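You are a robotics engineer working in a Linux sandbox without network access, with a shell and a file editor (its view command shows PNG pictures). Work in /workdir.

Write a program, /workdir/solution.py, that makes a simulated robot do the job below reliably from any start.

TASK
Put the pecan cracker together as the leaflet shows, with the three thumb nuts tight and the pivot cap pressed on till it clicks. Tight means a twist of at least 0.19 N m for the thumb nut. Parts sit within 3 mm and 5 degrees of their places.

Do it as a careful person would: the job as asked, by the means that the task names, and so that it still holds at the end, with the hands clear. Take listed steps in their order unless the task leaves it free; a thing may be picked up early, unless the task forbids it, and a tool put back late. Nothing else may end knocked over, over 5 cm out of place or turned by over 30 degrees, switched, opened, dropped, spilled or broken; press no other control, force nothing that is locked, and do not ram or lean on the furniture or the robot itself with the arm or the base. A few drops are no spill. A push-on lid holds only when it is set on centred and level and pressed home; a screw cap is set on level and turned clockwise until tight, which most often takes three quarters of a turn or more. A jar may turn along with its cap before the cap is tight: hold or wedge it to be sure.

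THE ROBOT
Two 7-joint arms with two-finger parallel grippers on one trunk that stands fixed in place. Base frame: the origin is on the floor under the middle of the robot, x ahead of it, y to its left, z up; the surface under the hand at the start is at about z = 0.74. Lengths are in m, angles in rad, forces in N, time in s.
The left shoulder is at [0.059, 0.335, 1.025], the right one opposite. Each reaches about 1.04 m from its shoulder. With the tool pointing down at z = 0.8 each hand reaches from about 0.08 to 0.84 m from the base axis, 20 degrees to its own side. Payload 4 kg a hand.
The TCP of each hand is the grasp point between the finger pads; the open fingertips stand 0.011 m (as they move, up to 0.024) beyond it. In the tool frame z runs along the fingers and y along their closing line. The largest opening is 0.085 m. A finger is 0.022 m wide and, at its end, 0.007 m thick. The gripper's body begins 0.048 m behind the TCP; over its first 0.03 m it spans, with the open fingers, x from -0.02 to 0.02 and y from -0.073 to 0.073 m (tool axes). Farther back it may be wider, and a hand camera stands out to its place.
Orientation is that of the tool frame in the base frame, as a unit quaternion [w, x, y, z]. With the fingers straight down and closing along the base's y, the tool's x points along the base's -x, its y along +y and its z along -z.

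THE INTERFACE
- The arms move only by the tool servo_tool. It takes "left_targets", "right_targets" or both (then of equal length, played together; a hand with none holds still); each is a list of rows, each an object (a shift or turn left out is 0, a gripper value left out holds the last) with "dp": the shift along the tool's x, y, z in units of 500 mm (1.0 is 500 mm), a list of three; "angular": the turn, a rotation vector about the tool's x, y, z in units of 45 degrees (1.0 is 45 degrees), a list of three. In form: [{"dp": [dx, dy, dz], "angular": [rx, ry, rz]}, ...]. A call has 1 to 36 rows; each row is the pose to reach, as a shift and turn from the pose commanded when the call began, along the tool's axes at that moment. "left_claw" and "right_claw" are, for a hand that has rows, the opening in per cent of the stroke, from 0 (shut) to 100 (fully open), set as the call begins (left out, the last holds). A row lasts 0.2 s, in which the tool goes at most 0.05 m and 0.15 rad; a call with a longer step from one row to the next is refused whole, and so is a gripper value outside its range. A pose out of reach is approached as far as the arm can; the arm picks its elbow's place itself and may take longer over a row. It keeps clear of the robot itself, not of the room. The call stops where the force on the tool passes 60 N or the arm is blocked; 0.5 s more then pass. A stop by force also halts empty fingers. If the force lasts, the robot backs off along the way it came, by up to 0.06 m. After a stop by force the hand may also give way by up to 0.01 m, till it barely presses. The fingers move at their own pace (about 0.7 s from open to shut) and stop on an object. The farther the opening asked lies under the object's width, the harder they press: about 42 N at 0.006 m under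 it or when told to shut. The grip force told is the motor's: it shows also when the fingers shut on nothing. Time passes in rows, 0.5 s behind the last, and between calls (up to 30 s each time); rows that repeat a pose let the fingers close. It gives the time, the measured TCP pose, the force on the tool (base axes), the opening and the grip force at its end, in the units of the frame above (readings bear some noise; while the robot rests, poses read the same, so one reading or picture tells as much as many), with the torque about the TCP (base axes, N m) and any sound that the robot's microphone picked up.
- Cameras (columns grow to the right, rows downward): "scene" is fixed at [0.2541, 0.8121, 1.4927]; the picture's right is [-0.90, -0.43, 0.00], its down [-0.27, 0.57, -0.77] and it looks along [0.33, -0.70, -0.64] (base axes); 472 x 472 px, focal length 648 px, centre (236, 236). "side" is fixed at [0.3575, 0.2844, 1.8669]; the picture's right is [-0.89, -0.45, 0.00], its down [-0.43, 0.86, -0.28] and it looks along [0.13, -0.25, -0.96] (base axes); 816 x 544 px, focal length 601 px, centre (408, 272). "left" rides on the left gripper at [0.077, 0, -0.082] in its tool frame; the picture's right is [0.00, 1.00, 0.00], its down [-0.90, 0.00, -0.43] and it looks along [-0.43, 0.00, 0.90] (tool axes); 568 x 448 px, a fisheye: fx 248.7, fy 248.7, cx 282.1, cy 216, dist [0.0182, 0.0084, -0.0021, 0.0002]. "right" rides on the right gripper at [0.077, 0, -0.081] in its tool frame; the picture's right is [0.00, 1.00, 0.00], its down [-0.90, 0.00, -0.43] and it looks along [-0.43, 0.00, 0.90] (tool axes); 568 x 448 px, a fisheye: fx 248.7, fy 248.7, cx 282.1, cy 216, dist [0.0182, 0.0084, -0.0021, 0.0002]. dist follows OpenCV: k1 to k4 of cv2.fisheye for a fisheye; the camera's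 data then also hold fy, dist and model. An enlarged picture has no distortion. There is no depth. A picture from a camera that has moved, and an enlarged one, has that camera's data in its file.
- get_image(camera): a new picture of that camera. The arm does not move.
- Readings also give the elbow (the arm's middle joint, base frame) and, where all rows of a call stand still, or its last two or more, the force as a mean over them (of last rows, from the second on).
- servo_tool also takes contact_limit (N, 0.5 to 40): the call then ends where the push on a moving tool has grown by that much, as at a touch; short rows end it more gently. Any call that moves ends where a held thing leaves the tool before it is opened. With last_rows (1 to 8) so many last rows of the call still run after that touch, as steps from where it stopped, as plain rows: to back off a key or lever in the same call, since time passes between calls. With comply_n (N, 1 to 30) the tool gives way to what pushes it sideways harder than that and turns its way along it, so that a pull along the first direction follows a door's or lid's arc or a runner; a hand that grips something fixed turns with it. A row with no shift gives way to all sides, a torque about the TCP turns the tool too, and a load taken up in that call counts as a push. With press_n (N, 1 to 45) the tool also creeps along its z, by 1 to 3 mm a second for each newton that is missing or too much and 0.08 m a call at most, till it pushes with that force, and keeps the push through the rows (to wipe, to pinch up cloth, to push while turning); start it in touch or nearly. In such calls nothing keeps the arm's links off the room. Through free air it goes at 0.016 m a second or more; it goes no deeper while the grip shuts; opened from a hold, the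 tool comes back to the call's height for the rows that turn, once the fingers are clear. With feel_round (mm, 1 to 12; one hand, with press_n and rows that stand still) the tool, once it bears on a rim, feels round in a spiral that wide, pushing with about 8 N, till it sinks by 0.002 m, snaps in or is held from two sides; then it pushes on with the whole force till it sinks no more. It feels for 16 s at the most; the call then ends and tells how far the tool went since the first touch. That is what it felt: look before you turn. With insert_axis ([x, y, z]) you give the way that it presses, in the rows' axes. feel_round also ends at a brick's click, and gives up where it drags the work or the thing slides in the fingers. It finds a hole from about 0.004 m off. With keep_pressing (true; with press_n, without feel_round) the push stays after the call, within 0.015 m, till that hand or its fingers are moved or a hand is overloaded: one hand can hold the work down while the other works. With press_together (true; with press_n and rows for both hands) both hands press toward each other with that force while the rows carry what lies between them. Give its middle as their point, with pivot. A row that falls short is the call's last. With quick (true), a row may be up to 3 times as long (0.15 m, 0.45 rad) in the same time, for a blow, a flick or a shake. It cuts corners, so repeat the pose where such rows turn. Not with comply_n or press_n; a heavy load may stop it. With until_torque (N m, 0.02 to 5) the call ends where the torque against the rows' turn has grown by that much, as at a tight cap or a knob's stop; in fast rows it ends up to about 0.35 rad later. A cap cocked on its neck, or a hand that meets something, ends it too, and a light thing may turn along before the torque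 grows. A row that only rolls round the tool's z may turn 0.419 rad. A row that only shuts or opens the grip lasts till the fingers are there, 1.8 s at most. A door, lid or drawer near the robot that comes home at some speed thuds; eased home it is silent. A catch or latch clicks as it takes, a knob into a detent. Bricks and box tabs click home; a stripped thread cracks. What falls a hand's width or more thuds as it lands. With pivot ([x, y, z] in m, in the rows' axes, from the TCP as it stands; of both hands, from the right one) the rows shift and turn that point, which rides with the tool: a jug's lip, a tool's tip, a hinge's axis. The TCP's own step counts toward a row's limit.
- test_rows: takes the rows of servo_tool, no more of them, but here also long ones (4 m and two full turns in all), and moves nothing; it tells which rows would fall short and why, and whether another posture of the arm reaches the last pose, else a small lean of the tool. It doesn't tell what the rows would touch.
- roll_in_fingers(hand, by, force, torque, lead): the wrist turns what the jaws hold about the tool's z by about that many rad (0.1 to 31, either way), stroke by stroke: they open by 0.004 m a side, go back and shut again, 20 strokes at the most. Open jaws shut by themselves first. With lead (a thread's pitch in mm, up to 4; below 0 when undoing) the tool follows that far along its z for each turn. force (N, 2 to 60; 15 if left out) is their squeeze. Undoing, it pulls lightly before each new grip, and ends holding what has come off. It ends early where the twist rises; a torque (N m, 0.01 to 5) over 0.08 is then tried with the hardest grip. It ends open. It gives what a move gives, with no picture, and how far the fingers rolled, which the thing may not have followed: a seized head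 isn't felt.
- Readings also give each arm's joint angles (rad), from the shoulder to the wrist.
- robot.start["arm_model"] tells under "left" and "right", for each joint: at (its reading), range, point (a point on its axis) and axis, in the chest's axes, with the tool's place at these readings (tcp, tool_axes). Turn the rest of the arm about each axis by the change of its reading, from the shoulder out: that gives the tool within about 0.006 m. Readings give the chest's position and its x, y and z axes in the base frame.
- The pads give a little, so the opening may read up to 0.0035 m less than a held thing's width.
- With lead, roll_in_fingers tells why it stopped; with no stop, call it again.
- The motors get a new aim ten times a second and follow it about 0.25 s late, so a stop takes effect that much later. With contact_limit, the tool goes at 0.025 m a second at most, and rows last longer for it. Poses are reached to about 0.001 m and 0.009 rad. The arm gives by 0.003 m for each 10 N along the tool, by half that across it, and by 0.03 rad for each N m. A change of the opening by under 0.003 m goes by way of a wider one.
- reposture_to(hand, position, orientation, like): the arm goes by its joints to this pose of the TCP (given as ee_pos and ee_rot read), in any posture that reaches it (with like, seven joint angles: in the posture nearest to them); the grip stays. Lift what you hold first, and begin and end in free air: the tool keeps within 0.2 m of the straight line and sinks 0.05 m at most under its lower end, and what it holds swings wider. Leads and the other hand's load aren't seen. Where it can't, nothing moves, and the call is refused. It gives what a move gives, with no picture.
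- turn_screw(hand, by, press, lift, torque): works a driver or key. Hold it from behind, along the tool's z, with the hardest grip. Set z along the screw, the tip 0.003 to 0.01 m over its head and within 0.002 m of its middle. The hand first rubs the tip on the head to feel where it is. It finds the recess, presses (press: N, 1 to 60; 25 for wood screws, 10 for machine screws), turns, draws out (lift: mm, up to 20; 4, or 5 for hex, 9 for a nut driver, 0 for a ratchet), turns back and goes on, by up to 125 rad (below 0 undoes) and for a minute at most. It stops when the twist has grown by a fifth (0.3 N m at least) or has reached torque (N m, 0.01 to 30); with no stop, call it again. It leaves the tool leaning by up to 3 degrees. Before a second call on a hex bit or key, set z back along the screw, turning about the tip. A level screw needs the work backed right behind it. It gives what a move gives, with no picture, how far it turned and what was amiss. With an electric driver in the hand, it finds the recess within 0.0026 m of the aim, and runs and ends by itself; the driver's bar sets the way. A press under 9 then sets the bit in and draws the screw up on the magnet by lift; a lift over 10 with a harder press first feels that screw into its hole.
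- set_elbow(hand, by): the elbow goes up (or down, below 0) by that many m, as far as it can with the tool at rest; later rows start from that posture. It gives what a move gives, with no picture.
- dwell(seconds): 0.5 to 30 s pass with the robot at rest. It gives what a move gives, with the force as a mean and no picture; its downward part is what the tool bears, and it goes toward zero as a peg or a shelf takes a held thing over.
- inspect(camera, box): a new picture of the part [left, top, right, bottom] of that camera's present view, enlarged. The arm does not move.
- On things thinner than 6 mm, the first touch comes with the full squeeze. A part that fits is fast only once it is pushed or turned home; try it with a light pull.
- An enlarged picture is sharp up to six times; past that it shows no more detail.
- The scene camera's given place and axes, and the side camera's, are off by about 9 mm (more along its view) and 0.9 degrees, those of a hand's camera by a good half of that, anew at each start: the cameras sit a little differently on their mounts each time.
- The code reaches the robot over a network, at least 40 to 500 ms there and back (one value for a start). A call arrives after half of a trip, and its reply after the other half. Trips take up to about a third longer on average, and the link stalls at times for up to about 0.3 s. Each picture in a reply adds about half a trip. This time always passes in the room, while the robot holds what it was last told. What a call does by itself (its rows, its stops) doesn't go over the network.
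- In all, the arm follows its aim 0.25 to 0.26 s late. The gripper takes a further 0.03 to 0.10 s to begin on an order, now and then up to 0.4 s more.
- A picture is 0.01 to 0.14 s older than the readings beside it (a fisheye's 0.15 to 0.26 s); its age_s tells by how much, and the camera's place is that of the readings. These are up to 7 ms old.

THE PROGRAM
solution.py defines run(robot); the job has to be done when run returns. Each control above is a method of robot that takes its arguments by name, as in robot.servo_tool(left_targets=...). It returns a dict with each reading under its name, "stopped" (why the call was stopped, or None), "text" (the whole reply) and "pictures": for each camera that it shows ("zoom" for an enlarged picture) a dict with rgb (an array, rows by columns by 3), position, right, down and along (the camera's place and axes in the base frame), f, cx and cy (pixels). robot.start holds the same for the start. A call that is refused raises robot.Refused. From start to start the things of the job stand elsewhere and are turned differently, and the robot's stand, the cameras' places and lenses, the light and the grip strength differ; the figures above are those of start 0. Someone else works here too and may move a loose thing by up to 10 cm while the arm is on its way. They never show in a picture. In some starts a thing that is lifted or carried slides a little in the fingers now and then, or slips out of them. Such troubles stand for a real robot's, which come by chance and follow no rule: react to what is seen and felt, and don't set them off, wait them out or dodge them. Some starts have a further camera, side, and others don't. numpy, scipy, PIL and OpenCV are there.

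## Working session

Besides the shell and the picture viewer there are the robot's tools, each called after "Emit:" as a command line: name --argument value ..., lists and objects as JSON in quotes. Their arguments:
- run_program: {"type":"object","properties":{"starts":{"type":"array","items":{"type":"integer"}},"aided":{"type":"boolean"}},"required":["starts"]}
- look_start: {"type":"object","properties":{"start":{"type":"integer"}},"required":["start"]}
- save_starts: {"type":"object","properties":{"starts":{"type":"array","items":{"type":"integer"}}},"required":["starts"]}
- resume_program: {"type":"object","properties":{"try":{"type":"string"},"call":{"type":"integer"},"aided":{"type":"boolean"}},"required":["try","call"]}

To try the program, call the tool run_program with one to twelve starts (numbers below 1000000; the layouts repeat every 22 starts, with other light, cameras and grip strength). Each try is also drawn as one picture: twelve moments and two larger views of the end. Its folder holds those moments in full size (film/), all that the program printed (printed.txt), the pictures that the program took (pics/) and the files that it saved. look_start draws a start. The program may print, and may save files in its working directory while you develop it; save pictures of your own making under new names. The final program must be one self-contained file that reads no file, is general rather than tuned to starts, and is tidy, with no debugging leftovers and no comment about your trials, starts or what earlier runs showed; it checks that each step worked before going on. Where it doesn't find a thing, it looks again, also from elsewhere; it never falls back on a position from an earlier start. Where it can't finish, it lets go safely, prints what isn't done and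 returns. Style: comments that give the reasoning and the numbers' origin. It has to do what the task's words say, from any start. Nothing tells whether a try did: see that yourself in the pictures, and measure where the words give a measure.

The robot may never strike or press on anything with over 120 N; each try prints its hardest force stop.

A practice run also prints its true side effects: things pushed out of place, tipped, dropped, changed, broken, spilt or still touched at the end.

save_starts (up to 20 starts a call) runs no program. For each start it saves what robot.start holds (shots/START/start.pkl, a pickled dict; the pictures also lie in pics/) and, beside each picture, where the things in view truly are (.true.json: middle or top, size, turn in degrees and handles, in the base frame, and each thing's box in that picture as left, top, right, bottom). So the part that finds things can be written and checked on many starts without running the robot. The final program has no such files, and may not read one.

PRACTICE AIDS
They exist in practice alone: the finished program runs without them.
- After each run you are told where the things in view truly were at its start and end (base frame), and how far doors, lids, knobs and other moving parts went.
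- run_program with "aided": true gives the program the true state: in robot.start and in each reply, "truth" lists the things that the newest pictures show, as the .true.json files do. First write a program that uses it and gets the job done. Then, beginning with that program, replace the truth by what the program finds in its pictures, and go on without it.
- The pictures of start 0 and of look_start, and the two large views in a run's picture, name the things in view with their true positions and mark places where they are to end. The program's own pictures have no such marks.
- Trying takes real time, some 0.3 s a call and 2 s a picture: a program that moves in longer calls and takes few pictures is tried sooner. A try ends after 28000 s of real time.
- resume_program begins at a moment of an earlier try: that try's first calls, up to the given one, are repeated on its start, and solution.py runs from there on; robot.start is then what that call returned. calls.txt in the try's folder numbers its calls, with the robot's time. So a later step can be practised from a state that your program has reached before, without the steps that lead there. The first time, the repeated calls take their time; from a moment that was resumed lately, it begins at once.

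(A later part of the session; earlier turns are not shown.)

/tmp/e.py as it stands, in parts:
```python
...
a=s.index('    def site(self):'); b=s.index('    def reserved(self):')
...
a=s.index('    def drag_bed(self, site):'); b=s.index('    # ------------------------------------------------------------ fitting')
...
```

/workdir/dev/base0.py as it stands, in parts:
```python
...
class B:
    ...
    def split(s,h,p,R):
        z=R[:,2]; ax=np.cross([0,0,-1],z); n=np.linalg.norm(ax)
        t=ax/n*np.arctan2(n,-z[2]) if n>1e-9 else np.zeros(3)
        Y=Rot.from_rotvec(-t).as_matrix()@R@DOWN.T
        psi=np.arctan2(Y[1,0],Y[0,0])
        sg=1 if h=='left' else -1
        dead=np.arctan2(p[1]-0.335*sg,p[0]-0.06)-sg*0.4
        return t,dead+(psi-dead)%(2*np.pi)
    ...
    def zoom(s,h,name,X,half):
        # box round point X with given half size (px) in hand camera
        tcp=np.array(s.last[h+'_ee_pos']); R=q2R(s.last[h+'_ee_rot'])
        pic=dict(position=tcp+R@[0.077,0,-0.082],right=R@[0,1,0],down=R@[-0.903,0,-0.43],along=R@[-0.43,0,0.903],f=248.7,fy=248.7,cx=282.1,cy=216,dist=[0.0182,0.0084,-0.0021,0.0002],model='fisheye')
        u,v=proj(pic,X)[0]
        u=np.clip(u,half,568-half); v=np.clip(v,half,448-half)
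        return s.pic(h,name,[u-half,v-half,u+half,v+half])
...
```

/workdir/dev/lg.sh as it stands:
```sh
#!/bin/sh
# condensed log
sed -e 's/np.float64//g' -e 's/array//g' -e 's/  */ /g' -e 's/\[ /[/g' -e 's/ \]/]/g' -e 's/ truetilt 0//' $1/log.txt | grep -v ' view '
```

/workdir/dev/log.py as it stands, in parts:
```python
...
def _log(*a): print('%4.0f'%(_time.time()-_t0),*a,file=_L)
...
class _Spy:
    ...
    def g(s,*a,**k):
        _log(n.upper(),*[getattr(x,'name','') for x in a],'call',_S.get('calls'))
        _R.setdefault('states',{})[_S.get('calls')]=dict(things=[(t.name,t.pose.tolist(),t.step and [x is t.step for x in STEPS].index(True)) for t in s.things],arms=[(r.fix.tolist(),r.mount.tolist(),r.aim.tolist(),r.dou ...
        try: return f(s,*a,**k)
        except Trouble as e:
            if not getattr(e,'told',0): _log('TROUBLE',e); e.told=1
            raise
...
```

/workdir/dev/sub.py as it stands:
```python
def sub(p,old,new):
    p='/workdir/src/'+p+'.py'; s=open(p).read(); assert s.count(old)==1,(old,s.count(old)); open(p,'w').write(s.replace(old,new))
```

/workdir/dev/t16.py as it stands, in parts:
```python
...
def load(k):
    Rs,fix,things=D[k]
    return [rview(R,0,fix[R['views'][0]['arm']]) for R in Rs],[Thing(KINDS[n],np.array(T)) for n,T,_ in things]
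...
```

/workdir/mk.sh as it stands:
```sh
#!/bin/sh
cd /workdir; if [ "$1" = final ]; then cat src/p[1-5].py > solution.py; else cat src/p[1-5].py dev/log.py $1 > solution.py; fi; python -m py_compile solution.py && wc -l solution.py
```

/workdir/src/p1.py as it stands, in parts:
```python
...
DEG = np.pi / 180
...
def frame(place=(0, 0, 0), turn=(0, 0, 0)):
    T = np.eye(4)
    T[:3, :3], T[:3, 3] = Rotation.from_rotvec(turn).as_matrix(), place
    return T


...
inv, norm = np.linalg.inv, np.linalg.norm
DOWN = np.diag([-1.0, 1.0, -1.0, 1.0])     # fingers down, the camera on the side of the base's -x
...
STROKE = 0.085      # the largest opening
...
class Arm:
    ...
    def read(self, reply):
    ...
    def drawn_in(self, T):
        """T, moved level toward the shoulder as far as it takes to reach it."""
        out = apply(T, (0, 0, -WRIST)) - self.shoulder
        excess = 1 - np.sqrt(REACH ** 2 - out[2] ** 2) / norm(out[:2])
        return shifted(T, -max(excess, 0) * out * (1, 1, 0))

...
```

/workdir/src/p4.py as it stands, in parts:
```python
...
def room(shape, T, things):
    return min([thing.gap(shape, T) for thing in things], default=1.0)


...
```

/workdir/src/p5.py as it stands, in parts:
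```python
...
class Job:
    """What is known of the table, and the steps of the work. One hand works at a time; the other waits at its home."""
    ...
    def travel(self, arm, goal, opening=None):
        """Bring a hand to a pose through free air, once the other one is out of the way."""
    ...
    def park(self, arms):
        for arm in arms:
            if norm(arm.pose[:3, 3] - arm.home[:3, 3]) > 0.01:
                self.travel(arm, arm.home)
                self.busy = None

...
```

```bash
cd /workdir && sh dev/lg.sh runs/034_start421 | head -24 | cut -c1-420; python -c "
import pickle,numpy as np,glob
for f in sorted(glob.glob('shots/*/start.pkl'),key=lambda f:int(f.split('/')[1])):
    s=pickle.load(open(f,'rb')); print(f.split('/')[1],np.round(s['left_joint angles'],1),np.round(s['right_joint angles'],1), np.round(s['left_ee_pos'],2), np.round(s['right_ee_pos'],2))
print(s['arm_model']['right'])
"
```

```text
 0 CLEAR_HAND call None
 0 SURVEY anvil call None
 2 play l 11 t=3 goal [400. 450. 1080.] off [1.8 0.7 0.4] 0.2 open 85.1 G0 F [-0.1 -0.2 0.1] M [-0.01 0.02 -0.03] q567 0.7 1.7 2.0 
 3 play r 13 t=6 goal [690. -330. 1080.] off [2.7 1. -2.5] 0.3 open 85.4 G0 F [0. 0.9 -0.3] M [-0.02 -0.04 -0.02] q567 0.4 1.5 2.9 
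 8 play r 11 t=9 goal [520. -330. 1080.] off [0.3 0.6 -2.4] 0.2 open 85.4 G0 F [-0.1 -0.4 0.6] M [-0.01 0.01 0.] q567 0.3 1.8 2.9 
 11 play r 13 t=13 goal [400. -450. 1080.] off [-1.3 1.8 3.4] 0.6 open 85.4 G0 F [0. -0.8 -0.3] M [0. 0. -0.01] q567 0.1 1.4 2.7 
 14 play l 18 t=16 goal [520. 20. 1080.] off [-19.3 74. -1.8] 7.1 open 85.1 G0 F [0.2 0.2 -0.1] M [0.01 -0.02 0.] q567 0.8 2.0 2.0 STOP out of reach 
 14 TEXT left hand out of reach, approached as far as the arm can: row 13 (row 13: joint 1 at its end (1 is at the shoulder); short by 0.036 m and 0.052 rad) | left joints allow a turn about the tool's z of: [1.047, -5.061]
 14 TROUBLE the left arm was stopped on its way: out of reach
 14 CLEAR_HAND call 7
 15 play l 3 t=18 goal [500.7 94. 1078.2] off [0. 0.4 0.2] 0.1 open 85.1 G0 F [-0.1 -0.4 0.3] M [-0.01 0.03 0.] q567 0.8 1.9 2.0 
 16 play l 4 t=19 goal [500.7 94.2 1138.3] off [-0.2 0.8 -56.] 0.1 open 85.1 G0 F [0.1 0. 0.] M [0.01 0.01 0.] q567 0.8 2.0 2.0 STOP out of reach 
 16 TEXT left hand out of reach, approached as far as the arm can: row 1 (row 1: joint 1 at its end (1 is at the shoulder); short by 0.026 m and 0.0 rad) | left joints allow a turn about the tool's z of: [1.047, -5.061]
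 16 SURVEY anvil call 9
 17 play l 4 t=20 goal [500.5 95. 1082.3] off [0.9 0. -0.3] 0.0 open 85.1 G0 F [-0.1 0.1 -0.2] M [0.01 0. -0.01] q567 0.8 2.0 2.0 
 19 STRAIGHTEN left [3.06 -0.9 1.67 0.97 0.79 1.95 2.02] [0.5 0.1 1.08] [1.77 -0.72 1.28 1.65 0.69 1.7 1.98] None
 21 play l 7 t=26 goal [400. 450. 1080.] off [-0.6 0. 0.6] 0.3 open 85.1 G0 F [0.5 0.2 0.1] M [-0.02 -0.02 0.02] q567 0.7 1.7 2.0 
 23 play r 15 t=30 goal [690. -290. 1080.] off [-0.5 1.5 0.5] 0.2 open 85.4 G0 F [-0.8 -0.1 -0.9] M [0.03 -0.03 -0.01] q567 0.4 1.5 2.9 
 26 play r 11 t=33 goal [520. -290. 1080.] off [-1. 2.4 1.] 0.5 open 85.4 G0 F [0.3 0.1 -1.3] M [-0.01 0.01 -0.01] q567 0.3 1.8 2.8 
 30 play r 13 t=37 goal [400. -450. 1080.] off [-0.5 -1.9 -0.2] 0.4 open 85.4 G0 F [0.7 0.2 -0.1] M [0. -0.05 -0.01] q567 0.1 1.4 2.7 
 33 play l 17 t=40 goal [520. 60. 1080.] off [-11.6 40.6 -1.7] 4.7 open 85.1 G0 F [-0.4 -0.5 -0.7] M [-0.03 -0.02 0.] q567 0.8 2.0 2.1 STOP out of reach 
 33 TEXT left hand out of reach, approached as far as the arm can: row 12 (row 12: joint 1 at its end (1 is at the shoulder); short by 0.005 m and 0.017 rad) | left joints allow a turn about the tool's z of: [1.047, -5.061]
 33 TROUBLE the left arm was stopped on its way: out of reach
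 33 CLEAR_HAND call 17
0 [-0.2  0.5 -0.7  1.5  0.3  1.3  2.6] [-0.5  0.6 -1.2  1.4  0.5  1.5  2.4] [0.5  0.21 1.  ] [ 0.49 -0.23  1.05]
1 [-0.2  0.5 -0.7  1.4  0.3  1.4  2.6] [-0.8  0.1  0.   1.7 -0.   1.3 -2.4] [0.5  0.2  1.04] [ 0.31 -0.58  1.07]
2 [-0.1  0.6 -0.7  1.4  0.4  1.3  2.5] [-0.7  0.6 -1.4  1.5  0.6  1.5  2.4] [0.52 0.17 0.98] [ 0.46 -0.28  1.06]
3 [-0.1  0.2 -0.5  1.6  0.1  1.4  2.7] [-0.2  0.3 -0.8  1.5  0.2  1.4  2.5] [0.41 0.21 1.09] [ 0.43 -0.17  1.07]
4 [-0.2  0.5 -0.7  1.5  0.3  1.3  2.6] [-0.3  0.5 -0.9  1.4  0.4  1.4  2.6] [0.5  0.21 1.  ] [ 0.5  -0.21  1.05]
5 [-0.3  0.7 -1.1  1.4  0.6  1.4  2.3] [-0.5  0.6 -1.   1.4  0.5  1.4  2.6] [0.51 0.18 1.02] [ 0.53 -0.29  1.  ]
6 [ 0.2  0.3 -0.4  1.5  0.1  1.4  2.6] [-0.3  0.5 -0.9  1.6  0.4  1.2  2.5] [0.44 0.14 1.07] [ 0.5  -0.22  0.98]
7 [-0.1  0.5 -0.6  1.3  0.3  1.4  2.6] [-0.1  0.3 -0.8  1.5  0.2  1.4  2.5] [0.51 0.19 1.05] [ 0.43 -0.17  1.06]
8 [ 0.4  0.5 -0.3  1.4  0.1  1.2  2.4] [ 2.1 -0.7  1.4  1.7  0.7  1.6  2.4] [0.46 0.06 0.99] [ 0.43 -0.33  1.06]
9 [-0.6  0.6 -1.2  1.6  0.5  1.3  2.5] [ 0.   0.3 -0.6  1.5  0.2  1.4  2.5] [0.47 0.27 1.01] [ 0.44 -0.14  1.05]
10 [-0.3  0.5 -0.9  1.5  0.4  1.3  2.5] [-0.3  0.5 -0.9  1.4  0.4  1.4  2.5] [0.5  0.21 1.  ] [ 0.51 -0.2   1.03]
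11 [-0.1  0.4 -0.5  1.5  0.2  1.3  2.7] [-0.2  0.3 -0.8  1.5  0.2  1.5  2.5] [0.5  0.22 1.03] [ 0.43 -0.17  1.09]
12 [-0.   0.2 -0.5  1.5  0.1  1.4  2.6] [-0.1  0.3 -0.8  1.5  0.2  1.5  2.5] [0.42 0.18 1.08] [ 0.43 -0.16  1.08]
13 [-0.7  0.1  0.1  1.7 -0.   1.4 -2.4] [-0.5  0.4 -1.2  1.5  0.4  1.5  2.4] [0.32 0.57 1.07] [ 0.41 -0.2   1.08]
14 [-0.7  0.5 -1.2  1.5  0.4  1.4  2.6] [-0.3  0.6 -1.   1.4  0.5  1.4  2.4] [0.46 0.29 1.05] [ 0.5  -0.21  1.02]
15 [-0.6  0.5 -1.2  1.6  0.5  1.4  2.6] [ 0.3  0.4 -0.4  1.4  0.2  1.4  2.5] [0.47 0.28 1.03] [ 0.45 -0.09  1.05]
16 [ 0.   0.4 -0.7  1.4  0.3  1.4  2.4] [-0.6  0.6 -1.3  1.4  0.5  1.6  2.5] [0.44 0.12 1.06] [ 0.47 -0.27  1.08]
17 [ 0.2  0.6 -0.5  1.3  0.3  1.4  2.5] [-0.8  0.6 -1.5  1.6  0.6  1.5  2.4] [0.53 0.11 1.  ] [ 0.45 -0.31  1.05]
18 [-0.1  0.5 -0.7  1.4  0.3  1.3  2.5] [-0.4  0.6 -0.9  1.5  0.5  1.3  2.6] [0.51 0.18 1.  ] [ 0.53 -0.26  0.99]
19 [-0.1  0.6 -0.7  1.3  0.4  1.4  2.5] [-0.5  0.5 -0.9  1.6  0.4  1.3  2.6] [0.52 0.15 1.02] [ 0.48 -0.26  1.  ]
20 [-0.1  0.3 -0.4  1.4  0.1  1.4  2.8] [-0.4  0.5 -1.   1.5  0.4  1.4  2.5] [0.48 0.25 1.07] [ 0.49 -0.23  1.02]
21 [-0.1  0.6 -0.7  1.4  0.4  1.3  2.5] [-0.6  0.6 -1.2  1.5  0.5  1.4  2.4] [0.52 0.16 0.98] [ 0.48 -0.25  1.03]
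22 [-0.1  0.3 -0.4  1.5  0.1  1.3  2.8] [-0.5  0.6 -1.1  1.5  0.5  1.4  2.5] [0.48 0.25 1.04] [ 0.49 -0.24  1.01]
32 [-0.7  0.7 -1.4  1.5  0.7  1.5  2.5] [-0.3  0.6 -0.9  1.4  0.4  1.4  2.5] [0.49 0.31 1.04] [ 0.51 -0.2   1.02]
38 [-0.1  0.6 -0.7  1.3  0.4  1.4  2.5] [-0.6  0.7 -1.5  1.5  0.7  1.6  2.3] [0.52 0.16 1.02] [ 0.48 -0.25  1.03]
41 [ 0.2  0.4 -0.4  1.4  0.2  1.4  2.5] [ 0.6  0.5  1.2  1.5 -0.5  1.5 -2.6] [0.45 0.1  1.04] [ 0.5  -0.38  1.05]
44 [-0.8  0.1  0.   1.7 -0.   1.4 -2.3] [-0.2  0.5 -0.9  1.4  0.4  1.4  2.5] [0.3  0.58 1.08] [ 0.51 -0.19  1.03]
60 [ 0.1  0.4 -0.5  1.5  0.2  1.3  2.5] [-0.6  0.6 -1.   1.5  0.5  1.3  2.6] [0.44 0.12 1.03] [ 0.52 -0.31  0.98]
421 [ 2.4 -0.8  1.4  1.5  0.8  1.8  2.3] [-0.   0.6 -0.6  1.4  0.3  1.3  2.5] [0.47 0.28 1.08] [ 0.52 -0.15  1.  ]
{'at': [-0.00524, 0.54908, -0.61959, 1.36921, 0.31817, 1.32191, 2.51973], 'range': [[-3.05433, 3.05433], [-2.19911, 2.19911], [-3.05433, 3.05433], [0.03491, 2.53073], [-3.05433, 3.05433], [-2.04204, 2.04204], [-3.05433, 3.05433]], 'point': [[0.06, -0.33, -0.1284], [0.06, -0.3354, 0.0], [0.1697, -0.3423, 0.1795], [0.2764, -0.3377, 0.3608], [0.4375, -0.2147, 0.3116], [0.5208, -0.1548, 0.2856], [0.5208, -0.1546, 0.1181]], 'axis': [[0.0, 0.0, 1.0], [0.0051, 1.0, 0.0], [-0.5219, 0.0027, -0.853], [-0.4911, 0.8167, 0.303], [-0.7878, -0.5649, 0.2455], [-0.5827, 0.8127, -0.0002], [-0.0007, -0.0003, 1.0]], 'slides': [False, False, False, False, False, False, False], 'tcp': [0.5209, -0.1545, -0.0239], 'tool_axes': [[-1.0, -0.0002, -0.0007], [-0.0002, 1.0, 0.0003], [0.0007, 0.0003, -1.0]]}
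```

View /workdir/runs/032_start415/film.png

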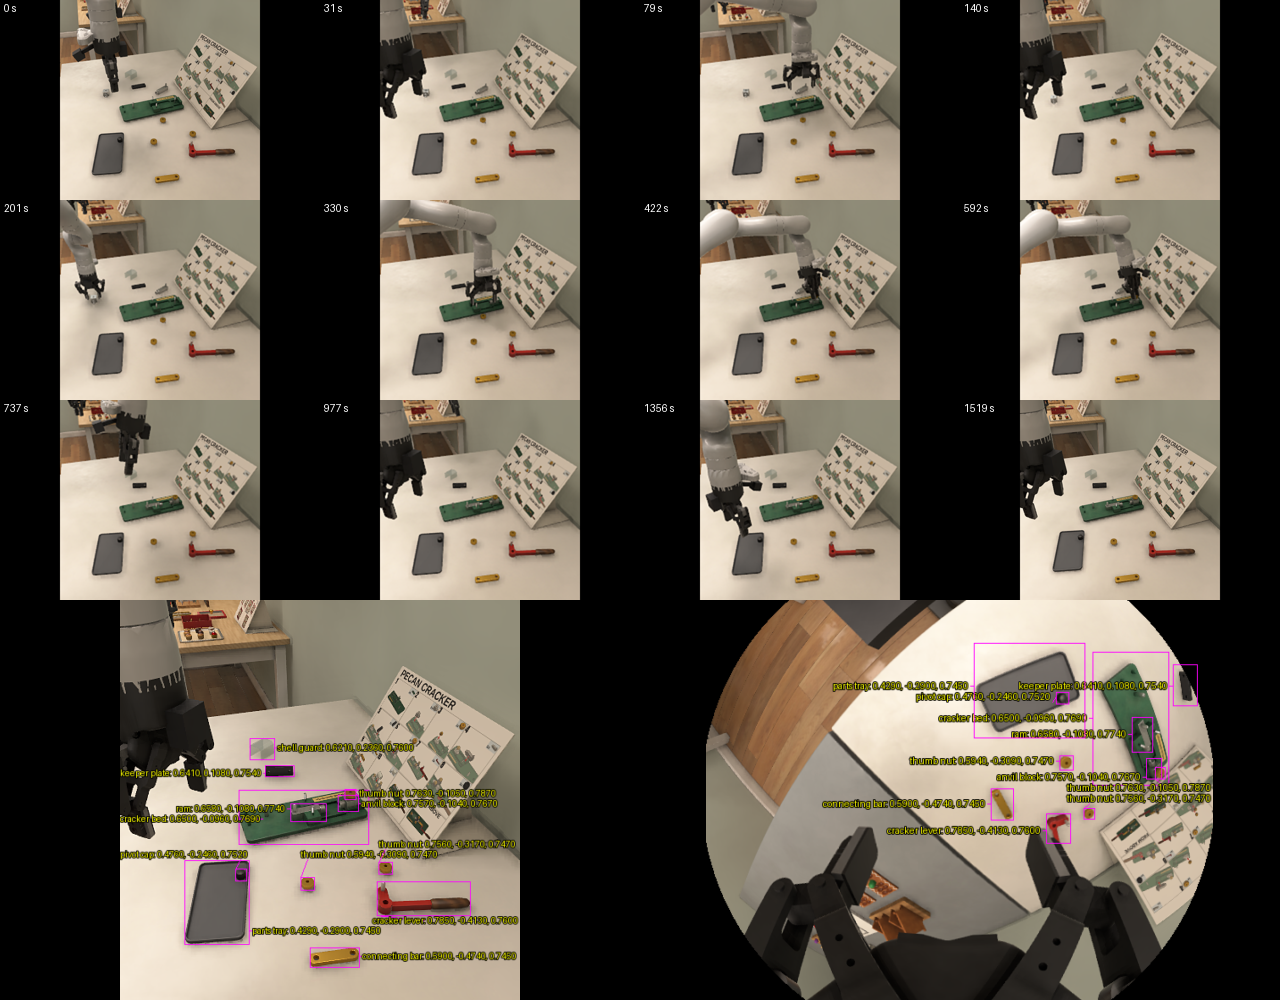

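```bash
cd /workdir && grep -h STRAIGHTEN runs/*/log.txt | sed 's/  */ /g' | cut -c1-200 | tail -20; ls runs/032_start415/pics/*.png | wc -l;  ls runs/032_start415/pics/*.png | sed 's/.*\///' | tr '\n' ' '; cat dev/mont.py
```

```text
1035 STRAIGHTEN left [ 1.13 0.27 0.45 1.99 -0.26 0.54 0.25] [0.4 0. 0.95] [-0.53 0.13 -0.21 1.62 0.02 1.4 2.75] None
 837 STRAIGHTEN left [ 0.97 0.26 0.14 2. -0.09 0.49 0.09] [ 0.37 -0.03 0.95] [-0.95 0.18 -0.73 1.6 0.12 1.41 2.66] None
 560 STRAIGHTEN left [ 1.03 0.25 0.27 1.96 -0.13 0.64 0.14] [0.37 0. 0.95] [-0.39 0.12 -0.04 1.62 0. 1.4 2.78] None
1364 STRAIGHTEN left [ 0.52 0.85 -0.21 0.43 0.01 2.05 2.45] [ 0.51 -0. 1.09] [-0.44 0.12 -0.11 1.62 0.01 1.4 2.77] None
1567 STRAIGHTEN left [ 0.52 0.85 -0.21 0.44 0. 2.05 2.45] [ 0.51 -0. 1.09] [-0.41 0.12 -0.08 1.62 0.01 1.4 2.77] None
 615 STRAIGHTEN right [ 0.47 0.39 -0.41 1.79 0.25 0.71 -0.21] [0.42 0.02 0.95] [-1.1 0.21 -0.94 1.6 0.18 1.41 2.59] None
 826 STRAIGHTEN right [ 0.62 0.33 0.18 1.93 -0.67 0.8 -1.58] [ 0.4 -0.02 0.95] [-1.1 0.22 -0.95 1.6 0.18 1.42 2.59] None
 868 STRAIGHTEN left [ 1.56 0.66 0.85 1.54 -0.04 1.15 1.54] [ 0.4 -0.01 0.95] [-0.16 0.12 0.21 1.63 -0.03 1.4 2.81] None
 724 STRAIGHTEN left [-0.07 0.37 -0.7 1.9 -0.04 0.76 0.96] [0.4 0.06 0.95] [-0.51 0.13 -0.2 1.61 0.03 1.41 2.76] None
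1493 STRAIGHTEN left [ 0.52 0.86 -0.21 0.43 0. 2.05 2.46] [ 0.51 -0. 1.09] [-1.01 0.2 -0.81 1.6 0.14 1.41 2.62] None
1694 STRAIGHTEN left [ 0.19 0.72 -0.59 1.24 0.41 1.28 0.29] [0.55 0.07 0.95] [-1.02 0.2 -0.82 1.59 0.14 1.41 2.63] None
 657 STRAIGHTEN left [ 0.47 0.29 -0.43 1.94 0.22 0.65 -0.19] [0.37 0. 0.95] [-1.1 0.22 -0.93 1.6 0.17 1.42 2.59] None
1446 STRAIGHTEN left [ 0.52 0.85 -0.23 0.43 0.01 2.05 2.45] [ 0.51 -0. 1.09] [-1.1 0.21 -0.93 1.6 0.17 1.41 2.59] None
 807 STRAIGHTEN left [ 0.49 0.28 -0.41 1.94 0.22 0.65 -0.21] [0.37 0. 0.95] [-0.94 0.18 -0.71 1.6 0.11 1.41 2.65] None
1539 STRAIGHTEN right [ 0.54 0.35 -0.6 1.88 0.43 0.71 -0.56] [0.32 0.06 0.95] [-0.67 0.14 -0.38 1.61 0.05 1.4 2.73] None
 790 STRAIGHTEN left [ 0.35 0.31 -0.59 1.94 0.32 0.67 -0.3 ] [0.37 0. 0.95] [-1.12 0.22 -0.96 1.6 0.18 1.42 2.58] None
1488 STRAIGHTEN right [ 0.56 0.35 -0.58 1.89 0.43 0.69 -0.57] [0.32 0.06 0.95] [-0.62 0.13 -0.33 1.61 0.04 1.4 2.73] None
1087 STRAIGHTEN left [ 0.72 0.25 -0.04 2.12 0.02 0.17 0. ] [ 0.42 -0.01 0.95] [-0.35 0.12 -0.01 1.62 -0. 1.4 2.79] None
 19 STRAIGHTEN left [ 3.06 -0.9 1.67 0.97 0.79 1.95 2.02] [0.5 0.1 1.08] [ 1.77 -0.72 1.28 1.65 0.69 1.7 1.98] None
 37 STRAIGHTEN left [ 3.06 -0.91 1.67 0.94 0.81 1.97 2.08] [0.51 0.1 1.08] [ 1.77 -0.72 1.28 1.65 0.69 1.7 1.97] None
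137
000_left.png 000_right.png 000_scene.png 000_side.png 004_zoom.png 006_zoom.png 010_zoom.png 013_zoom.png 015_zoom.png 018_zoom.png 021_zoom.png 024_zoom.png 027_zoom.png 031_zoom.png 034_zoom.png 037_zoom.png 040_zoom.png 049_zoom.png 051_zoom.png 055_zoom.png 058_zoom.png 060_zoom.png 062_zoom.png 067_zoom.png 073_zoom.png 075_zoom.png 081_zoom.png 084_zoom.png 094_zoom.png 097_zoom.png 100_zoom.png 102_zoom.png 105_zoom.png 107_zoom.png 110_zoom.png 114_zoom.png 119_zoom.png 122_zoom.png 127_zoom.png 203_zoom.png 209_zoom.png 216_zoom.png 221_zoom.png 223_zoom.png 229_zoom.png 231_zoom.png 240_zoom.png 243_zoom.png 246_zoom.png 248_zoom.png 250_zoom.png 252_zoom.png 255_zoom.png 260_zoom.png 262_zoom.png 264_zoom.png 266_zoom.png 269_zoom.png 271_zoom.png 274_zoom.png 277_zoom.png 279_zoom.png 281_zoom.png 283_zoom.png 285_zoom.png 287_zoom.png 289_zoom.png 291_zoom.png 294_zoom.png 296_zoom.png 298_zoom.png 300_zoom.png 305_zoom.png 307_zoom.png 310_zoom.png 312_zoom.png 315_zoom.png 317_zoom.png 320_zoom.png 322_zoom.png 327_zoom.png 329_zoom.png 332_zoom.png 334_zoom.png 336_zoom.png 338_zoom.png 341_zoom.png 345_zoom.png 347_zoom.png 350_zoom.png 354_zoom.png 356_zoom.png 358_zoom.png 360_zoom.png 363_zoom.png 365_zoom.png 369_zoom.png 372_zoom.png 374_zoom.png 376_zoom.png 379_zoom.png 382_zoom.png 384_zoom.png 386_zoom.png 388_zoom.png 390_zoom.png 392_zoom.png 394_zoom.png 396_zoom.png 400_zoom.png 403_zoom.png 406_zoom.png 408_zoom.png 410_zoom.png 412_zoom.png 415_zoom.png 417_zoom.png 420_zoom.png 422_zoom.png 429_zoom.png 431_zoom.png 434_zoom.png 436_zoom.png 438_zoom.png 440_zoom.png 443_zoom.png 446_zoom.png 448_zoom.png 450_zoom.png 452_zoom.png 454_zoom.png 456_zoom.png 458_zoom.png 460_zoom.png 462_zoom.png 464_zoom.png 466_zoom.png import sys, cv2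, numpy as np
def mont(files, cols, scale, out, label=True):
    ims=[]
    for f in files:
        im=cv2.imread(f) if isinstance(f,str) else f
        if im is None: continue
        im=cv2.resize(im,None,fx=scale,fy=scale,interpolation=cv2.INTER_AREA if scale<1 else cv2.INTER_CUBIC)
        if label and isinstance(f,str): cv2.putText(im,f[-30:],(3,12),0,0.4,(255,0,255),1)
        ims.append(im)
    h=max(i.shape[0] for i in ims); w=max(i.shape[1] for i in ims)
    rows=(len(ims)+cols-1)//cols
    M=np.zeros((rows*h,cols*w,3),np.uint8)
    for k,i in enumerate(ims): M[k//cols*h:k//cols*h+i.shape[0],k%cols*w:k%cols*w+i.shape[1]]=i
    cv2.imwrite(out,M)
if __name__=='__main__':
    mont(sys.argv[4:],int(sys.argv[2]),float(sys.argv[3]),sys.argv[1])
```

```bash
cd /workdir && P=runs/032_start415/pics; python - <<'E'
import json,glob,numpy as np
for f in sorted(glob.glob('/workdir/runs/032_start415/pics/*zoom.json')):
    n=int(f.split('/')[-1][:3])
    if n<220: continue
    d=json.load(open(f)); p=np.array(d['position']); a=np.array(d['along']); g=p+a*(0.75-p[2])/a[2]
    if np.linalg.norm(g[:2]-(0.64,0.11))<0.06 and p[2]<1.08: print(n,np.round(p,2),np.round(g,3),d['f'])
E
```

```text
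231 [0.64 0.03 0.89] [0.637 0.116 0.75 ] 775.0
322 [0.66 0.18 0.91] [0.648 0.132 0.75 ] 809.1
345 [0.57 0.1  1.02] [0.694 0.128 0.75 ] 426.7
347 [0.69 0.06 1.02] [0.611 0.16  0.75 ] 427.7
350 [0.66 0.18 0.91] [0.653 0.128 0.75 ] 787.5
374 [0.69 0.06 1.02] [0.614 0.156 0.75 ] 427.8
```

```bash
cd /workdir && P=runs/032_start415/pics; python dev/mont.py out/m.png 3 0.8 $P/231_zoom.png $P/322_zoom.png $P/350_zoom.png $P/345_zoom.png $P/347_zoom.png $P/374_zoom.png; cat > out/lst.txt <<'E'
E
ls shots/0/pics; python -c "
import json
for t in json.load(open('shots/421/pics/000_side.true.json')) if 1 else []: print(t)" | cut -c1-400 | head -8
```

```text
000_left.json
000_left.png
000_left.true.json
000_right.json
000_right.png
000_right.true.json
000_scene.json
000_scene.png
000_scene.true.json
000_side.json
000_side.png
000_side.true.json
time_s
things
```

View /workdir/out/m.png

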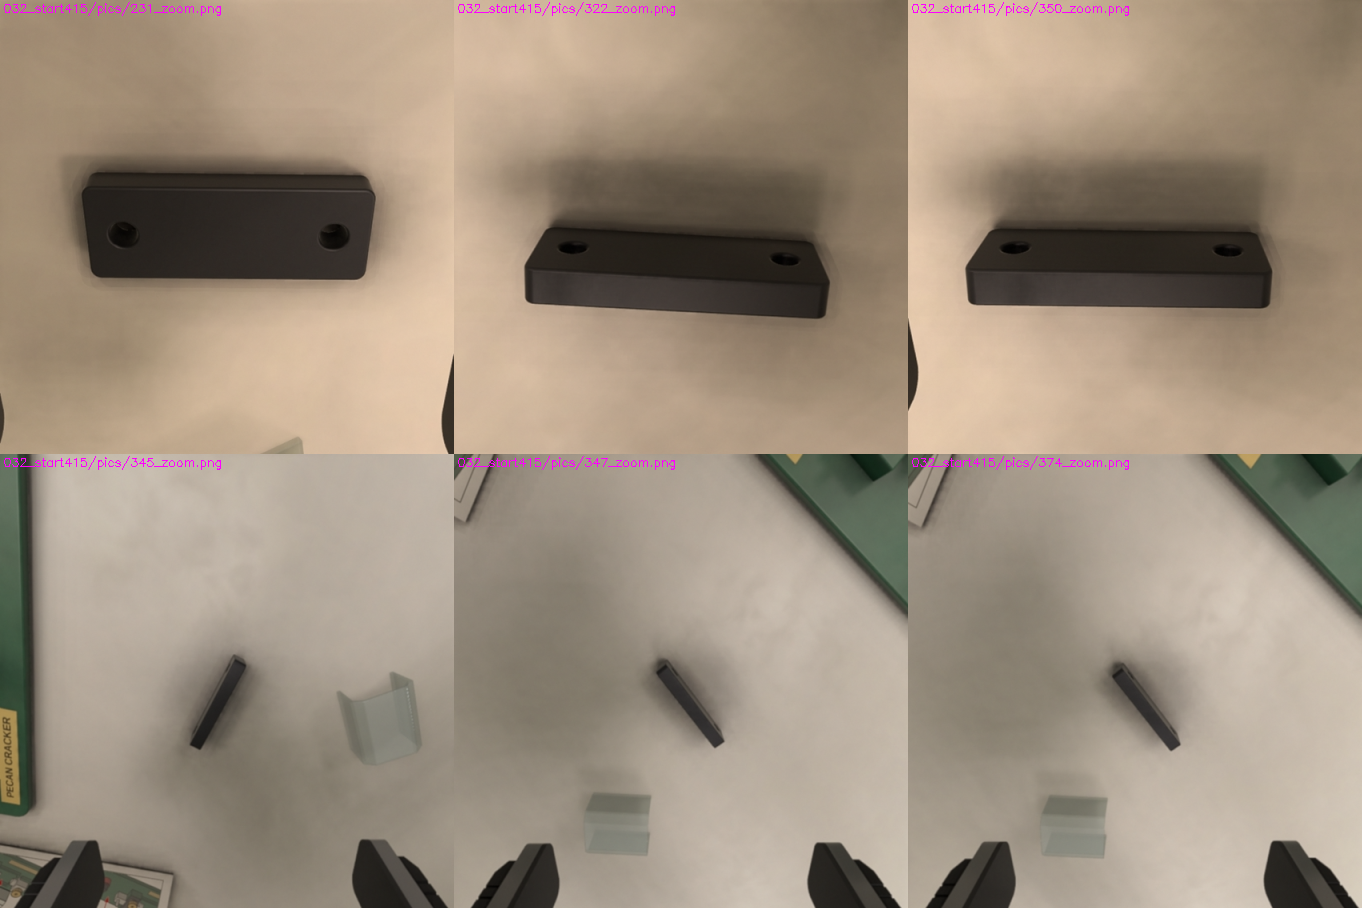

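```bash
cd /workdir && cat runs/0{19,2?,3?}_*/printed.txt | sort | uniq -c | sort -rn | cut -c1-150 | head -50; ls -d runs/0{19,2?,3?}_* | wc -l; grep -l "0.52 0.8[56]" runs/*/log.txt; grep -L "is assembled" runs/02[5-9]*/printed.txt runs/03*/printed.txt
```

```text
     51 The cracker is assembled.
     43 Trouble: tumbled.
     40 Trouble: the left arm was stopped on its way: out of reach.
     28 Trouble: the right arm was stopped on its way: out of reach.
     28 Trouble: the bed isn't where it was.
     11 Trouble: the nut slipped out of the fingers.
      8 Trouble: the lever has slid too far in the fingers.
      8 Starting anew at the nut: the nut slipped out of the fingers.
      8 Starting anew at the anvil: the views of the bed don't agree.
      7 Trouble: the nut isn't where it was.
      7 Trouble: the keeper slipped out of the fingers.
      5 Trouble: the ram slipped out of the fingers.
      5 Not done: lever, cap, bar, guard.
      4 truth []
      4 Trouble: the keeper isn't where it was.
      4 Trouble: the guard slipped out of the fingers.
      4 Trouble: the fingers met something on the way to the anvil.
      4 Trouble: the fingers didn't close on the nut.
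      4 Trouble: the fingers didn't close on the keeper.
      4 Trouble: the fingers didn't close on the anvil.
      4 Trouble: the bar slipped out of the fingers.
      4 Trouble: the anvil slipped out of the fingers.
      4 Trouble: neither hand can get at the ram.
      4 Starting anew at the nut: the nut doesn't get tight.
      4 Starting anew at the nut: the fingers didn't close on the nut.
      4 Not done: anvil, nut, ram, keeper, nut, nut, lever, cap, bar, guard.
      3 Trouble: the guard isn't where it was.
      3 Starting anew at the anvil: the left arm was stopped on its way: out of reach.
      3 Not done: nut, ram, keeper, nut, nut, lever, cap, bar, guard.
      3 
      2 aceback (most recent call last):
      2 Trouble: the ram has slid too far in the fingers.
      2 Trouble: the lever slipped out of the fingers.
      2 Trouble: the lever isn't where it was.
      2 Trouble: the fingers didn't close on the cap.
      2 Trouble: the cap slipped out of the fingers.
      2 Trouble: the cap isn't where it was.
      2 Trouble: neither hand can get at the keeper.
      2 SystemError: enough
      2 Starting anew at the nut: the left arm was stopped on its way: out of reach.
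      2 Not done: anvil, nut, ram, keeper, nut, nut, lever, cap, bar, guard
      2   File "solution.py", line 1618, in _m2
      2   File "solution.py", line 1613, in run
      2   File "solution.py", line 1517, in run
      2     ~~~~~~~~~^^^^^^^^^^
      2     try: _run(_Spy(robot)); _log('END')
      2     job.mount(steps[0])
      2     if step.name=='keeper': raise SystemError('enough')
      2          ~~~~^^^^^^^^^^^^^
      2                             ^^^^^^^^^^^^^^^^^^^^^^^^^^^
84
runs/026_start315/printed.txt
runs/027_start315/printed.txt
runs/027_start336/printed.txt
runs/027_start337/printed.txt
runs/027_start359/printed.txt
runs/031_start405/printed.txt
runs/031_start410/printed.txt
runs/032_start415/printed.txt
runs/032_start421/printed.txt
runs/034_start421/printed.txt
```

Emit:
save_starts --starts '[500,501,502,503,504,505,506,507,508,509,510,511,512,513,514,515,516,517,518,519]'

```text
shots/500: start.pkl, pics/000_scene.true.json, pics/000_right.true.json, pics/000_left.true.json, pics/000_side.true.json
shots/501: start.pkl, pics/000_scene.true.json, pics/000_right.true.json, pics/000_left.true.json, pics/000_side.true.json
shots/502: start.pkl, pics/000_scene.true.json, pics/000_right.true.json, pics/000_left.true.json, pics/000_side.true.json
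shots/503: start.pkl, pics/000_scene.true.json, pics/000_right.true.json, pics/000_left.true.json, pics/000_side.true.json
shots/504: start.pkl, pics/000_scene.true.json, pics/000_right.true.json, pics/000_left.true.json, pics/000_side.true.json
shots/505: start.pkl, pics/000_scene.true.json, pics/000_right.true.json, pics/000_left.true.json, pics/000_side.true.json
shots/506: start.pkl, pics/000_scene.true.json, pics/000_right.true.json, pics/000_left.true.json, pics/000_side.true.json
shots/507: start.pkl, pics/000_scene.true.json, pics/000_right.true.json, pics/000_left.true.json, pics/000_side.true.json
shots/508: start.pkl, pics/000_scene.true.json, pics/000_right.true.json, pics/000_left.true.json, pics/000_side.true.json
shots/509: start.pkl, pics/000_scene.true.json, pics/000_right.true.json, pics/000_left.true.json, pics/000_side.true.json
shots/510: start.pkl, pics/000_scene.true.json, pics/000_right.true.json, pics/000_left.true.json, pics/000_side.true.json
shots/511: start.pkl, pics/000_scene.true.json, pics/000_right.true.json, pics/000_left.true.json, pics/000_side.true.json
shots/512: start.pkl, pics/000_scene.true.json, pics/000_right.true.json, pics/000_left.true.json, pics/000_side.true.json
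shots/513: start.pkl, pics/000_scene.true.json, pics/000_right.true.json, pics/000_left.true.json, pics/000_side.true.json
shots/514: start.pkl, pics/000_scene.true.json, pics/000_right.true.json, pics/000_left.true.json, pics/000_side.true.json
shots/515: start.pkl, pics/000_scene.true.json, pics/000_right.true.json, pics/000_left.true.json, pics/000_side.true.json
shots/516: start.pkl, pics/000_scene.true.json, pics/000_right.true.json, pics/000_left.true.json, pics/000_side.true.json
shots/517: start.pkl, pics/000_scene.true.json, pics/000_right.true.json, pics/000_left.true.json, pics/000_side.true.json
shots/518: start.pkl, pics/000_scene.true.json, pics/000_right.true.json, pics/000_left.true.json, pics/000_side.true.json
shots/519: start.pkl, pics/000_scene.true.json, pics/000_right.true.json, pics/000_left.true.json, pics/000_side.true.json
```

Emit:
save_starts --starts '[520,521,522,523,524,525,526,527,528,529,530,531,532,533,534,535,536,537,538,539]'

```text
shots/520: start.pkl, pics/000_scene.true.json, pics/000_right.true.json, pics/000_left.true.json, pics/000_side.true.json
shots/521: start.pkl, pics/000_scene.true.json, pics/000_right.true.json, pics/000_left.true.json, pics/000_side.true.json
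shots/522: start.pkl, pics/000_scene.true.json, pics/000_right.true.json, pics/000_left.true.json, pics/000_side.true.json
shots/523: start.pkl, pics/000_scene.true.json, pics/000_right.true.json, pics/000_left.true.json, pics/000_side.true.json
shots/524: start.pkl, pics/000_scene.true.json, pics/000_right.true.json, pics/000_left.true.json, pics/000_side.true.json
shots/525: start.pkl, pics/000_scene.true.json, pics/000_right.true.json, pics/000_left.true.json, pics/000_side.true.json
shots/526: start.pkl, pics/000_scene.true.json, pics/000_right.true.json, pics/000_left.true.json, pics/000_side.true.json
shots/527: start.pkl, pics/000_scene.true.json, pics/000_right.true.json, pics/000_left.true.json, pics/000_side.true.json
shots/528: start.pkl, pics/000_scene.true.json, pics/000_right.true.json, pics/000_left.true.json, pics/000_side.true.json
shots/529: start.pkl, pics/000_scene.true.json, pics/000_right.true.json, pics/000_left.true.json, pics/000_side.true.json
shots/530: start.pkl, pics/000_scene.true.json, pics/000_right.true.json, pics/000_left.true.json, pics/000_side.true.json
shots/531: start.pkl, pics/000_scene.true.json, pics/000_right.true.json, pics/000_left.true.json, pics/000_side.true.json
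shots/532: start.pkl, pics/000_scene.true.json, pics/000_right.true.json, pics/000_left.true.json, pics/000_side.true.json
shots/533: start.pkl, pics/000_scene.true.json, pics/000_right.true.json, pics/000_left.true.json, pics/000_side.true.json
shots/534: start.pkl, pics/000_scene.true.json, pics/000_right.true.json, pics/000_left.true.json, pics/000_side.true.json
shots/535: start.pkl, pics/000_scene.true.json, pics/000_right.true.json, pics/000_left.true.json, pics/000_side.true.json
shots/536: start.pkl, pics/000_scene.true.json, pics/000_right.true.json, pics/000_left.true.json, pics/000_side.true.json
shots/537: start.pkl, pics/000_scene.true.json, pics/000_right.true.json, pics/000_left.true.json, pics/000_side.true.json
shots/538: start.pkl, pics/000_scene.true.json, pics/000_right.true.json, pics/000_left.true.json, pics/000_side.true.json
shots/539: start.pkl, pics/000_scene.true.json, pics/000_right.true.json, pics/000_left.true.json, pics/000_side.true.json
```

Emit:
save_starts --starts '[540,541,542,543,544,545,546,547,548,549,550,551,552,553,554,555,556,557,558,559]'

```text
shots/540: start.pkl, pics/000_scene.true.json, pics/000_right.true.json, pics/000_left.true.json, pics/000_side.true.json
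shots/541: start.pkl, pics/000_scene.true.json, pics/000_right.true.json, pics/000_left.true.json, pics/000_side.true.json
shots/542: start.pkl, pics/000_scene.true.json, pics/000_right.true.json, pics/000_left.true.json, pics/000_side.true.json
shots/543: start.pkl, pics/000_scene.true.json, pics/000_right.true.json, pics/000_left.true.json, pics/000_side.true.json
shots/544: start.pkl, pics/000_scene.true.json, pics/000_right.true.json, pics/000_left.true.json, pics/000_side.true.json
shots/545: start.pkl, pics/000_scene.true.json, pics/000_right.true.json, pics/000_left.true.json, pics/000_side.true.json
shots/546: start.pkl, pics/000_scene.true.json, pics/000_right.true.json, pics/000_left.true.json, pics/000_side.true.json
shots/547: start.pkl, pics/000_scene.true.json, pics/000_right.true.json, pics/000_left.true.json, pics/000_side.true.json
shots/548: start.pkl, pics/000_scene.true.json, pics/000_right.true.json, pics/000_left.true.json, pics/000_side.true.json
shots/549: start.pkl, pics/000_scene.true.json, pics/000_right.true.json, pics/000_left.true.json, pics/000_side.true.json
shots/550: start.pkl, pics/000_scene.true.json, pics/000_right.true.json, pics/000_left.true.json, pics/000_side.true.json
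shots/551: start.pkl, pics/000_scene.true.json, pics/000_right.true.json, pics/000_left.true.json, pics/000_side.true.json
shots/552: start.pkl, pics/000_scene.true.json, pics/000_right.true.json, pics/000_left.true.json, pics/000_side.true.json
shots/553: start.pkl, pics/000_scene.true.json, pics/000_right.true.json, pics/000_left.true.json, pics/000_side.true.json
shots/554: start.pkl, pics/000_scene.true.json, pics/000_right.true.json, pics/000_left.true.json, pics/000_side.true.json
shots/555: start.pkl, pics/000_scene.true.json, pics/000_right.true.json, pics/000_left.true.json, pics/000_side.true.json
shots/556: start.pkl, pics/000_scene.true.json, pics/000_right.true.json, pics/000_left.true.json, pics/000_side.true.json
shots/557: start.pkl, pics/000_scene.true.json, pics/000_right.true.json, pics/000_left.true.json, pics/000_side.true.json
shots/558: start.pkl, pics/000_scene.true.json, pics/000_right.true.json, pics/000_left.true.json, pics/000_side.true.json
shots/559: start.pkl, pics/000_scene.true.json, pics/000_right.true.json, pics/000_left.true.json, pics/000_side.true.json
```

```bash
cd /workdir && python -c "
import pickle,numpy as np,glob
N=np.array([-.2,.45,-.8,1.5,.35,1.4,2.5]); n=0
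for f in sorted(glob.glob('shots/*/start.pkl'),key=lambda f:int(f.split('/')[1])):
    s=pickle.load(open(f,'rb')); n+=1
    for a in 'left','right':
        q=np.array(s[a+'_joint angles'])
        if np.abs(q-N).max()>0.9: print(f.split('/')[1],int(f.split('/')[1])%22,a,np.round(q,1),np.round(s[a+'_ee_pos'],2),np.round(s[a+'_ee_rot'],2))
print(n)
"; grep -l "0.52  0.8[56]" runs/*/log.txt; grep -h STRAIGHTEN runs/02[6-9]*/log.txt | sed 's/  */ /g' | cut -c1-140 | wc -l
```

```text
1 1 right [-0.8  0.1  0.   1.7 -0.   1.3 -2.4] [ 0.31 -0.58  1.07] [0. 0. 1. 0.]
8 8 right [ 2.1 -0.7  1.4  1.7  0.7  1.6  2.4] [ 0.43 -0.33  1.06] [0. 0. 1. 0.]
13 13 left [-0.7  0.1  0.1  1.7 -0.   1.4 -2.4] [0.32 0.57 1.07] [0. 0. 1. 0.]
41 19 right [ 0.6  0.5  1.2  1.5 -0.5  1.5 -2.6] [ 0.5  -0.38  1.05] [ 0. -0.  1.  0.]
44 0 left [-0.8  0.1  0.   1.7 -0.   1.4 -2.3] [0.3  0.58 1.08] [0. 0. 1. 0.]
421 3 left [ 2.4 -0.8  1.4  1.5  0.8  1.8  2.3] [0.47 0.28 1.08] [0. 0. 1. 0.]
506 0 left [-0.8  0.1 -0.   1.6  0.   1.4 -2.3] [0.3  0.58 1.08] [0. 0. 1. 0.]
514 8 right [ 0.5  0.4  0.9  1.5 -0.3  1.4 -2.7] [ 0.5  -0.38  1.03] [0. 0. 1. 0.]
523 17 right [ 0.4  0.6  0.9  1.4 -0.4  1.4 -2.7] [ 0.55 -0.37  1.02] [0. 0. 1. 0.]
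536 8 right [ 0.3  0.6  0.9  1.4 -0.5  1.4 -2.5] [ 0.55 -0.43  0.99] [0. 0. 1. 0.]
540 12 right [-0.6  0.1  0.1  1.7 -0.   1.3 -2.4] [ 0.32 -0.56  1.05] [0. 0. 1. 0.]
547 19 right [ 0.5  0.4  1.   1.5 -0.3  1.4 -2.7] [ 0.49 -0.39  1.04] [0. 0. 1. 0.]
558 8 right [ 0.7  0.4  1.1  1.6 -0.4  1.3 -2.6] [ 0.48 -0.36  1.01] [ 0. -0.  1.  0.]
559 9 left [ 2.3 -0.8  1.4  1.7  0.8  1.6  2.2] [0.46 0.29 1.02] [0. 0. 1. 0.]
89
runs/019_start222/log.txt
runs/023_start225/log.txt
runs/027_start315/log.txt
runs/027_start337/log.txt
runs/027_start359/log.txt
32
```

```bash
cd /workdir && sh dev/lg.sh runs/027_start359 | grep -B8 -A1 "STRAIGHTEN left \[0.52" | cut -c1-330 | head -14;  for r in runs/02[6-9]*/; do [ -f $r/log.txt ] && grep -H "TEXT.*out of reach" $r/log.txt | sed 's/  */ /g; s/out of reach, approached as far as the arm can//' | cut -c1-190; done | head -30
```

```text
1440 TEXT left hand out of reach, approached as far as the arm can: row 14 (row 14: joint 6 at its end (1 is at the shoulder); short by 0.008 m and 0.017 rad) | left joints allow a turn about the tool's z of: [0.698, -5.585]
1440 TROUBLE the left arm was stopped on its way: out of reach
1440 CLEAR_HAND call 357
1441 play l 3 t=1120 goal [512.8 -8.5 1079.9] off [-0.3 -0.1 -0.2] 0.2 open 85.5 G0 F [-0.1 -0.4 0.1] M [0.01 -0.01 -0.01] q567 0.1 2.1 2.4 
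1442 play l 4 t=1121 goal [486. 8.6 1139.8] off [19.04 -12.56 -46.8] 0.2 open 85.5 G0 F [-0.2 -0.1 0.2] M [-0.03 0. 0.] q567 0.0 2.1 2.5 STOP out of reach 
1442 TEXT left hand out of reach, approached as far as the arm can: row 1 (row 1: joint 6 at its end (1 is at the shoulder); short by 0.019 m and 0.0 rad) | left joints allow a turn about the tool's z of: [0.698, -5.585]
1442 SURVEY lever call 359
1443 play l 4 t=1122 goal [505. -4. 1093.] off [0. -0.1 -0.2] 0.0 open 85.5 G0 F [0.1 -0.4 0.] M [-0.03 0.01 0.01] q567 0.0 2.1 2.5 
1446 STRAIGHTEN left [0.52 0.85 -0.23 0.43 0.01 2.05 2.45] [0.51 -0. 1.09] [-1.1 0.21 -0.93 1.6 0.17 1.41 2.59] None
1447 play l 7 t=1129 goal [400. 450. 1080.] off [0.2 -0.1 -0.1] 0.5 open 85.5 G0 F [-0.3 0.2 -0.6] M [0.02 0.01 0.01] q567 0.2 1.4 2.6 
runs/027_start315//log.txt:1358 TEXT left hand : row 15 (row 15: joint 6 at its end (1 is at the shoulder); short by 0.01 m and 0.017 rad) | left joints allow a turn about the tool's z of: [
runs/027_start315//log.txt:1360 TEXT left hand : row 1 (row 1: joint 6 at its end (1 is at the shoulder); short by 0.02 m and 0.0 rad) | left joints allow a turn about the tool's z of: [0.69
runs/027_start315//log.txt:1561 TEXT left hand : row 14 (row 14: joint 6 at its end (1 is at the shoulder); short by 0.008 m and 0.017 rad) | left joints allow a turn about the tool's z of: 
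runs/027_start315//log.txt:1562 TEXT left hand : row 1 (row 1: joint 6 at its end (1 is at the shoulder); short by 0.02 m and 0.0 rad) | left joints allow a turn about the tool's z of: [0.69
runs/027_start337//log.txt:1486 TEXT left hand : row 14 (row 14: joint 6 at its end (1 is at the shoulder); short by 0.007 m and 0.017 rad) | left joints allow a turn about the tool's z of: 
runs/027_start337//log.txt:1488 TEXT left hand : row 1 (row 1: joint 6 at its end (1 is at the shoulder); short by 0.022 m and 0.0 rad) | left joints allow a turn about the tool's z of: [0.6
runs/027_start337//log.txt:1678 TEXT left hand : row 1 (row 1: the arm can't take that pose from this posture; short by 0.0 m and 0.07 rad) | left joints allow a turn about the tool's z of: 
runs/027_start359//log.txt:1440 TEXT left hand : row 14 (row 14: joint 6 at its end (1 is at the shoulder); short by 0.008 m and 0.017 rad) | left joints allow a turn about the tool's z of: 
runs/027_start359//log.txt:1442 TEXT left hand : row 1 (row 1: joint 6 at its end (1 is at the shoulder); short by 0.019 m and 0.0 rad) | left joints allow a turn about the tool's z of: [0.6
```

```bash
cd /workdir && cat > dev/e40.py <<'E'
from sub import sub
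sub('p1','''STROKE = 0.085      # the largest opening
''','''STROKE = 0.085      # the largest opening
POSTURE = np.array([-0.5, 0.3, -0.6, 1.6, 0.2, 1.4, 2.6])       # elbow up and out, the joints well inside their ranges
''')
sub('p1','''        self.twisted = False       # its wrist may have flipped, or its elbow wandered off
        self.read(robot.start)
        self.aim, self.doubt, self.posture = self.pose, self.NOISE, self.joints
''','''        # Twisted: its shoulder or wrist may have flipped or its elbow wandered off, so that a joint is near its stop.
        self.twisted = np.abs(robot.start[name + "_joint angles"] - POSTURE).max() > 1.2
        self.read(robot.start)
        self.aim, self.doubt = self.pose, self.NOISE
''')
sub('p1','''"""Go home by the joints, into the posture of the start."""''','''"""Go home by the joints, into the posture that leaves them most room."""''')
sub('p1','like=list(self.posture)','like=POSTURE.tolist()')
E
cd dev && python e40.py && cd .. && cat > out/b421.py <<'E'

def _run(robot):
    job=Job(robot)
    for a in job.arms: _log('START',a.name,np.array(a.joints),a.twisted)
    job.park(job.arms)
    for a in job.arms: _log('HOME',a.name,np.array(a.joints),a.twisted)
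    for a in job.arms:
        job.travel(a,a.drawn_in(frame((0.52,0.02*a.side,1.08),(0,12*DEG,0))@DOWN),STROKE); _log('MID',a.name,np.array(a.joints))
E
./mk.sh out/b421.py
```

```text
1625 solution.py
```

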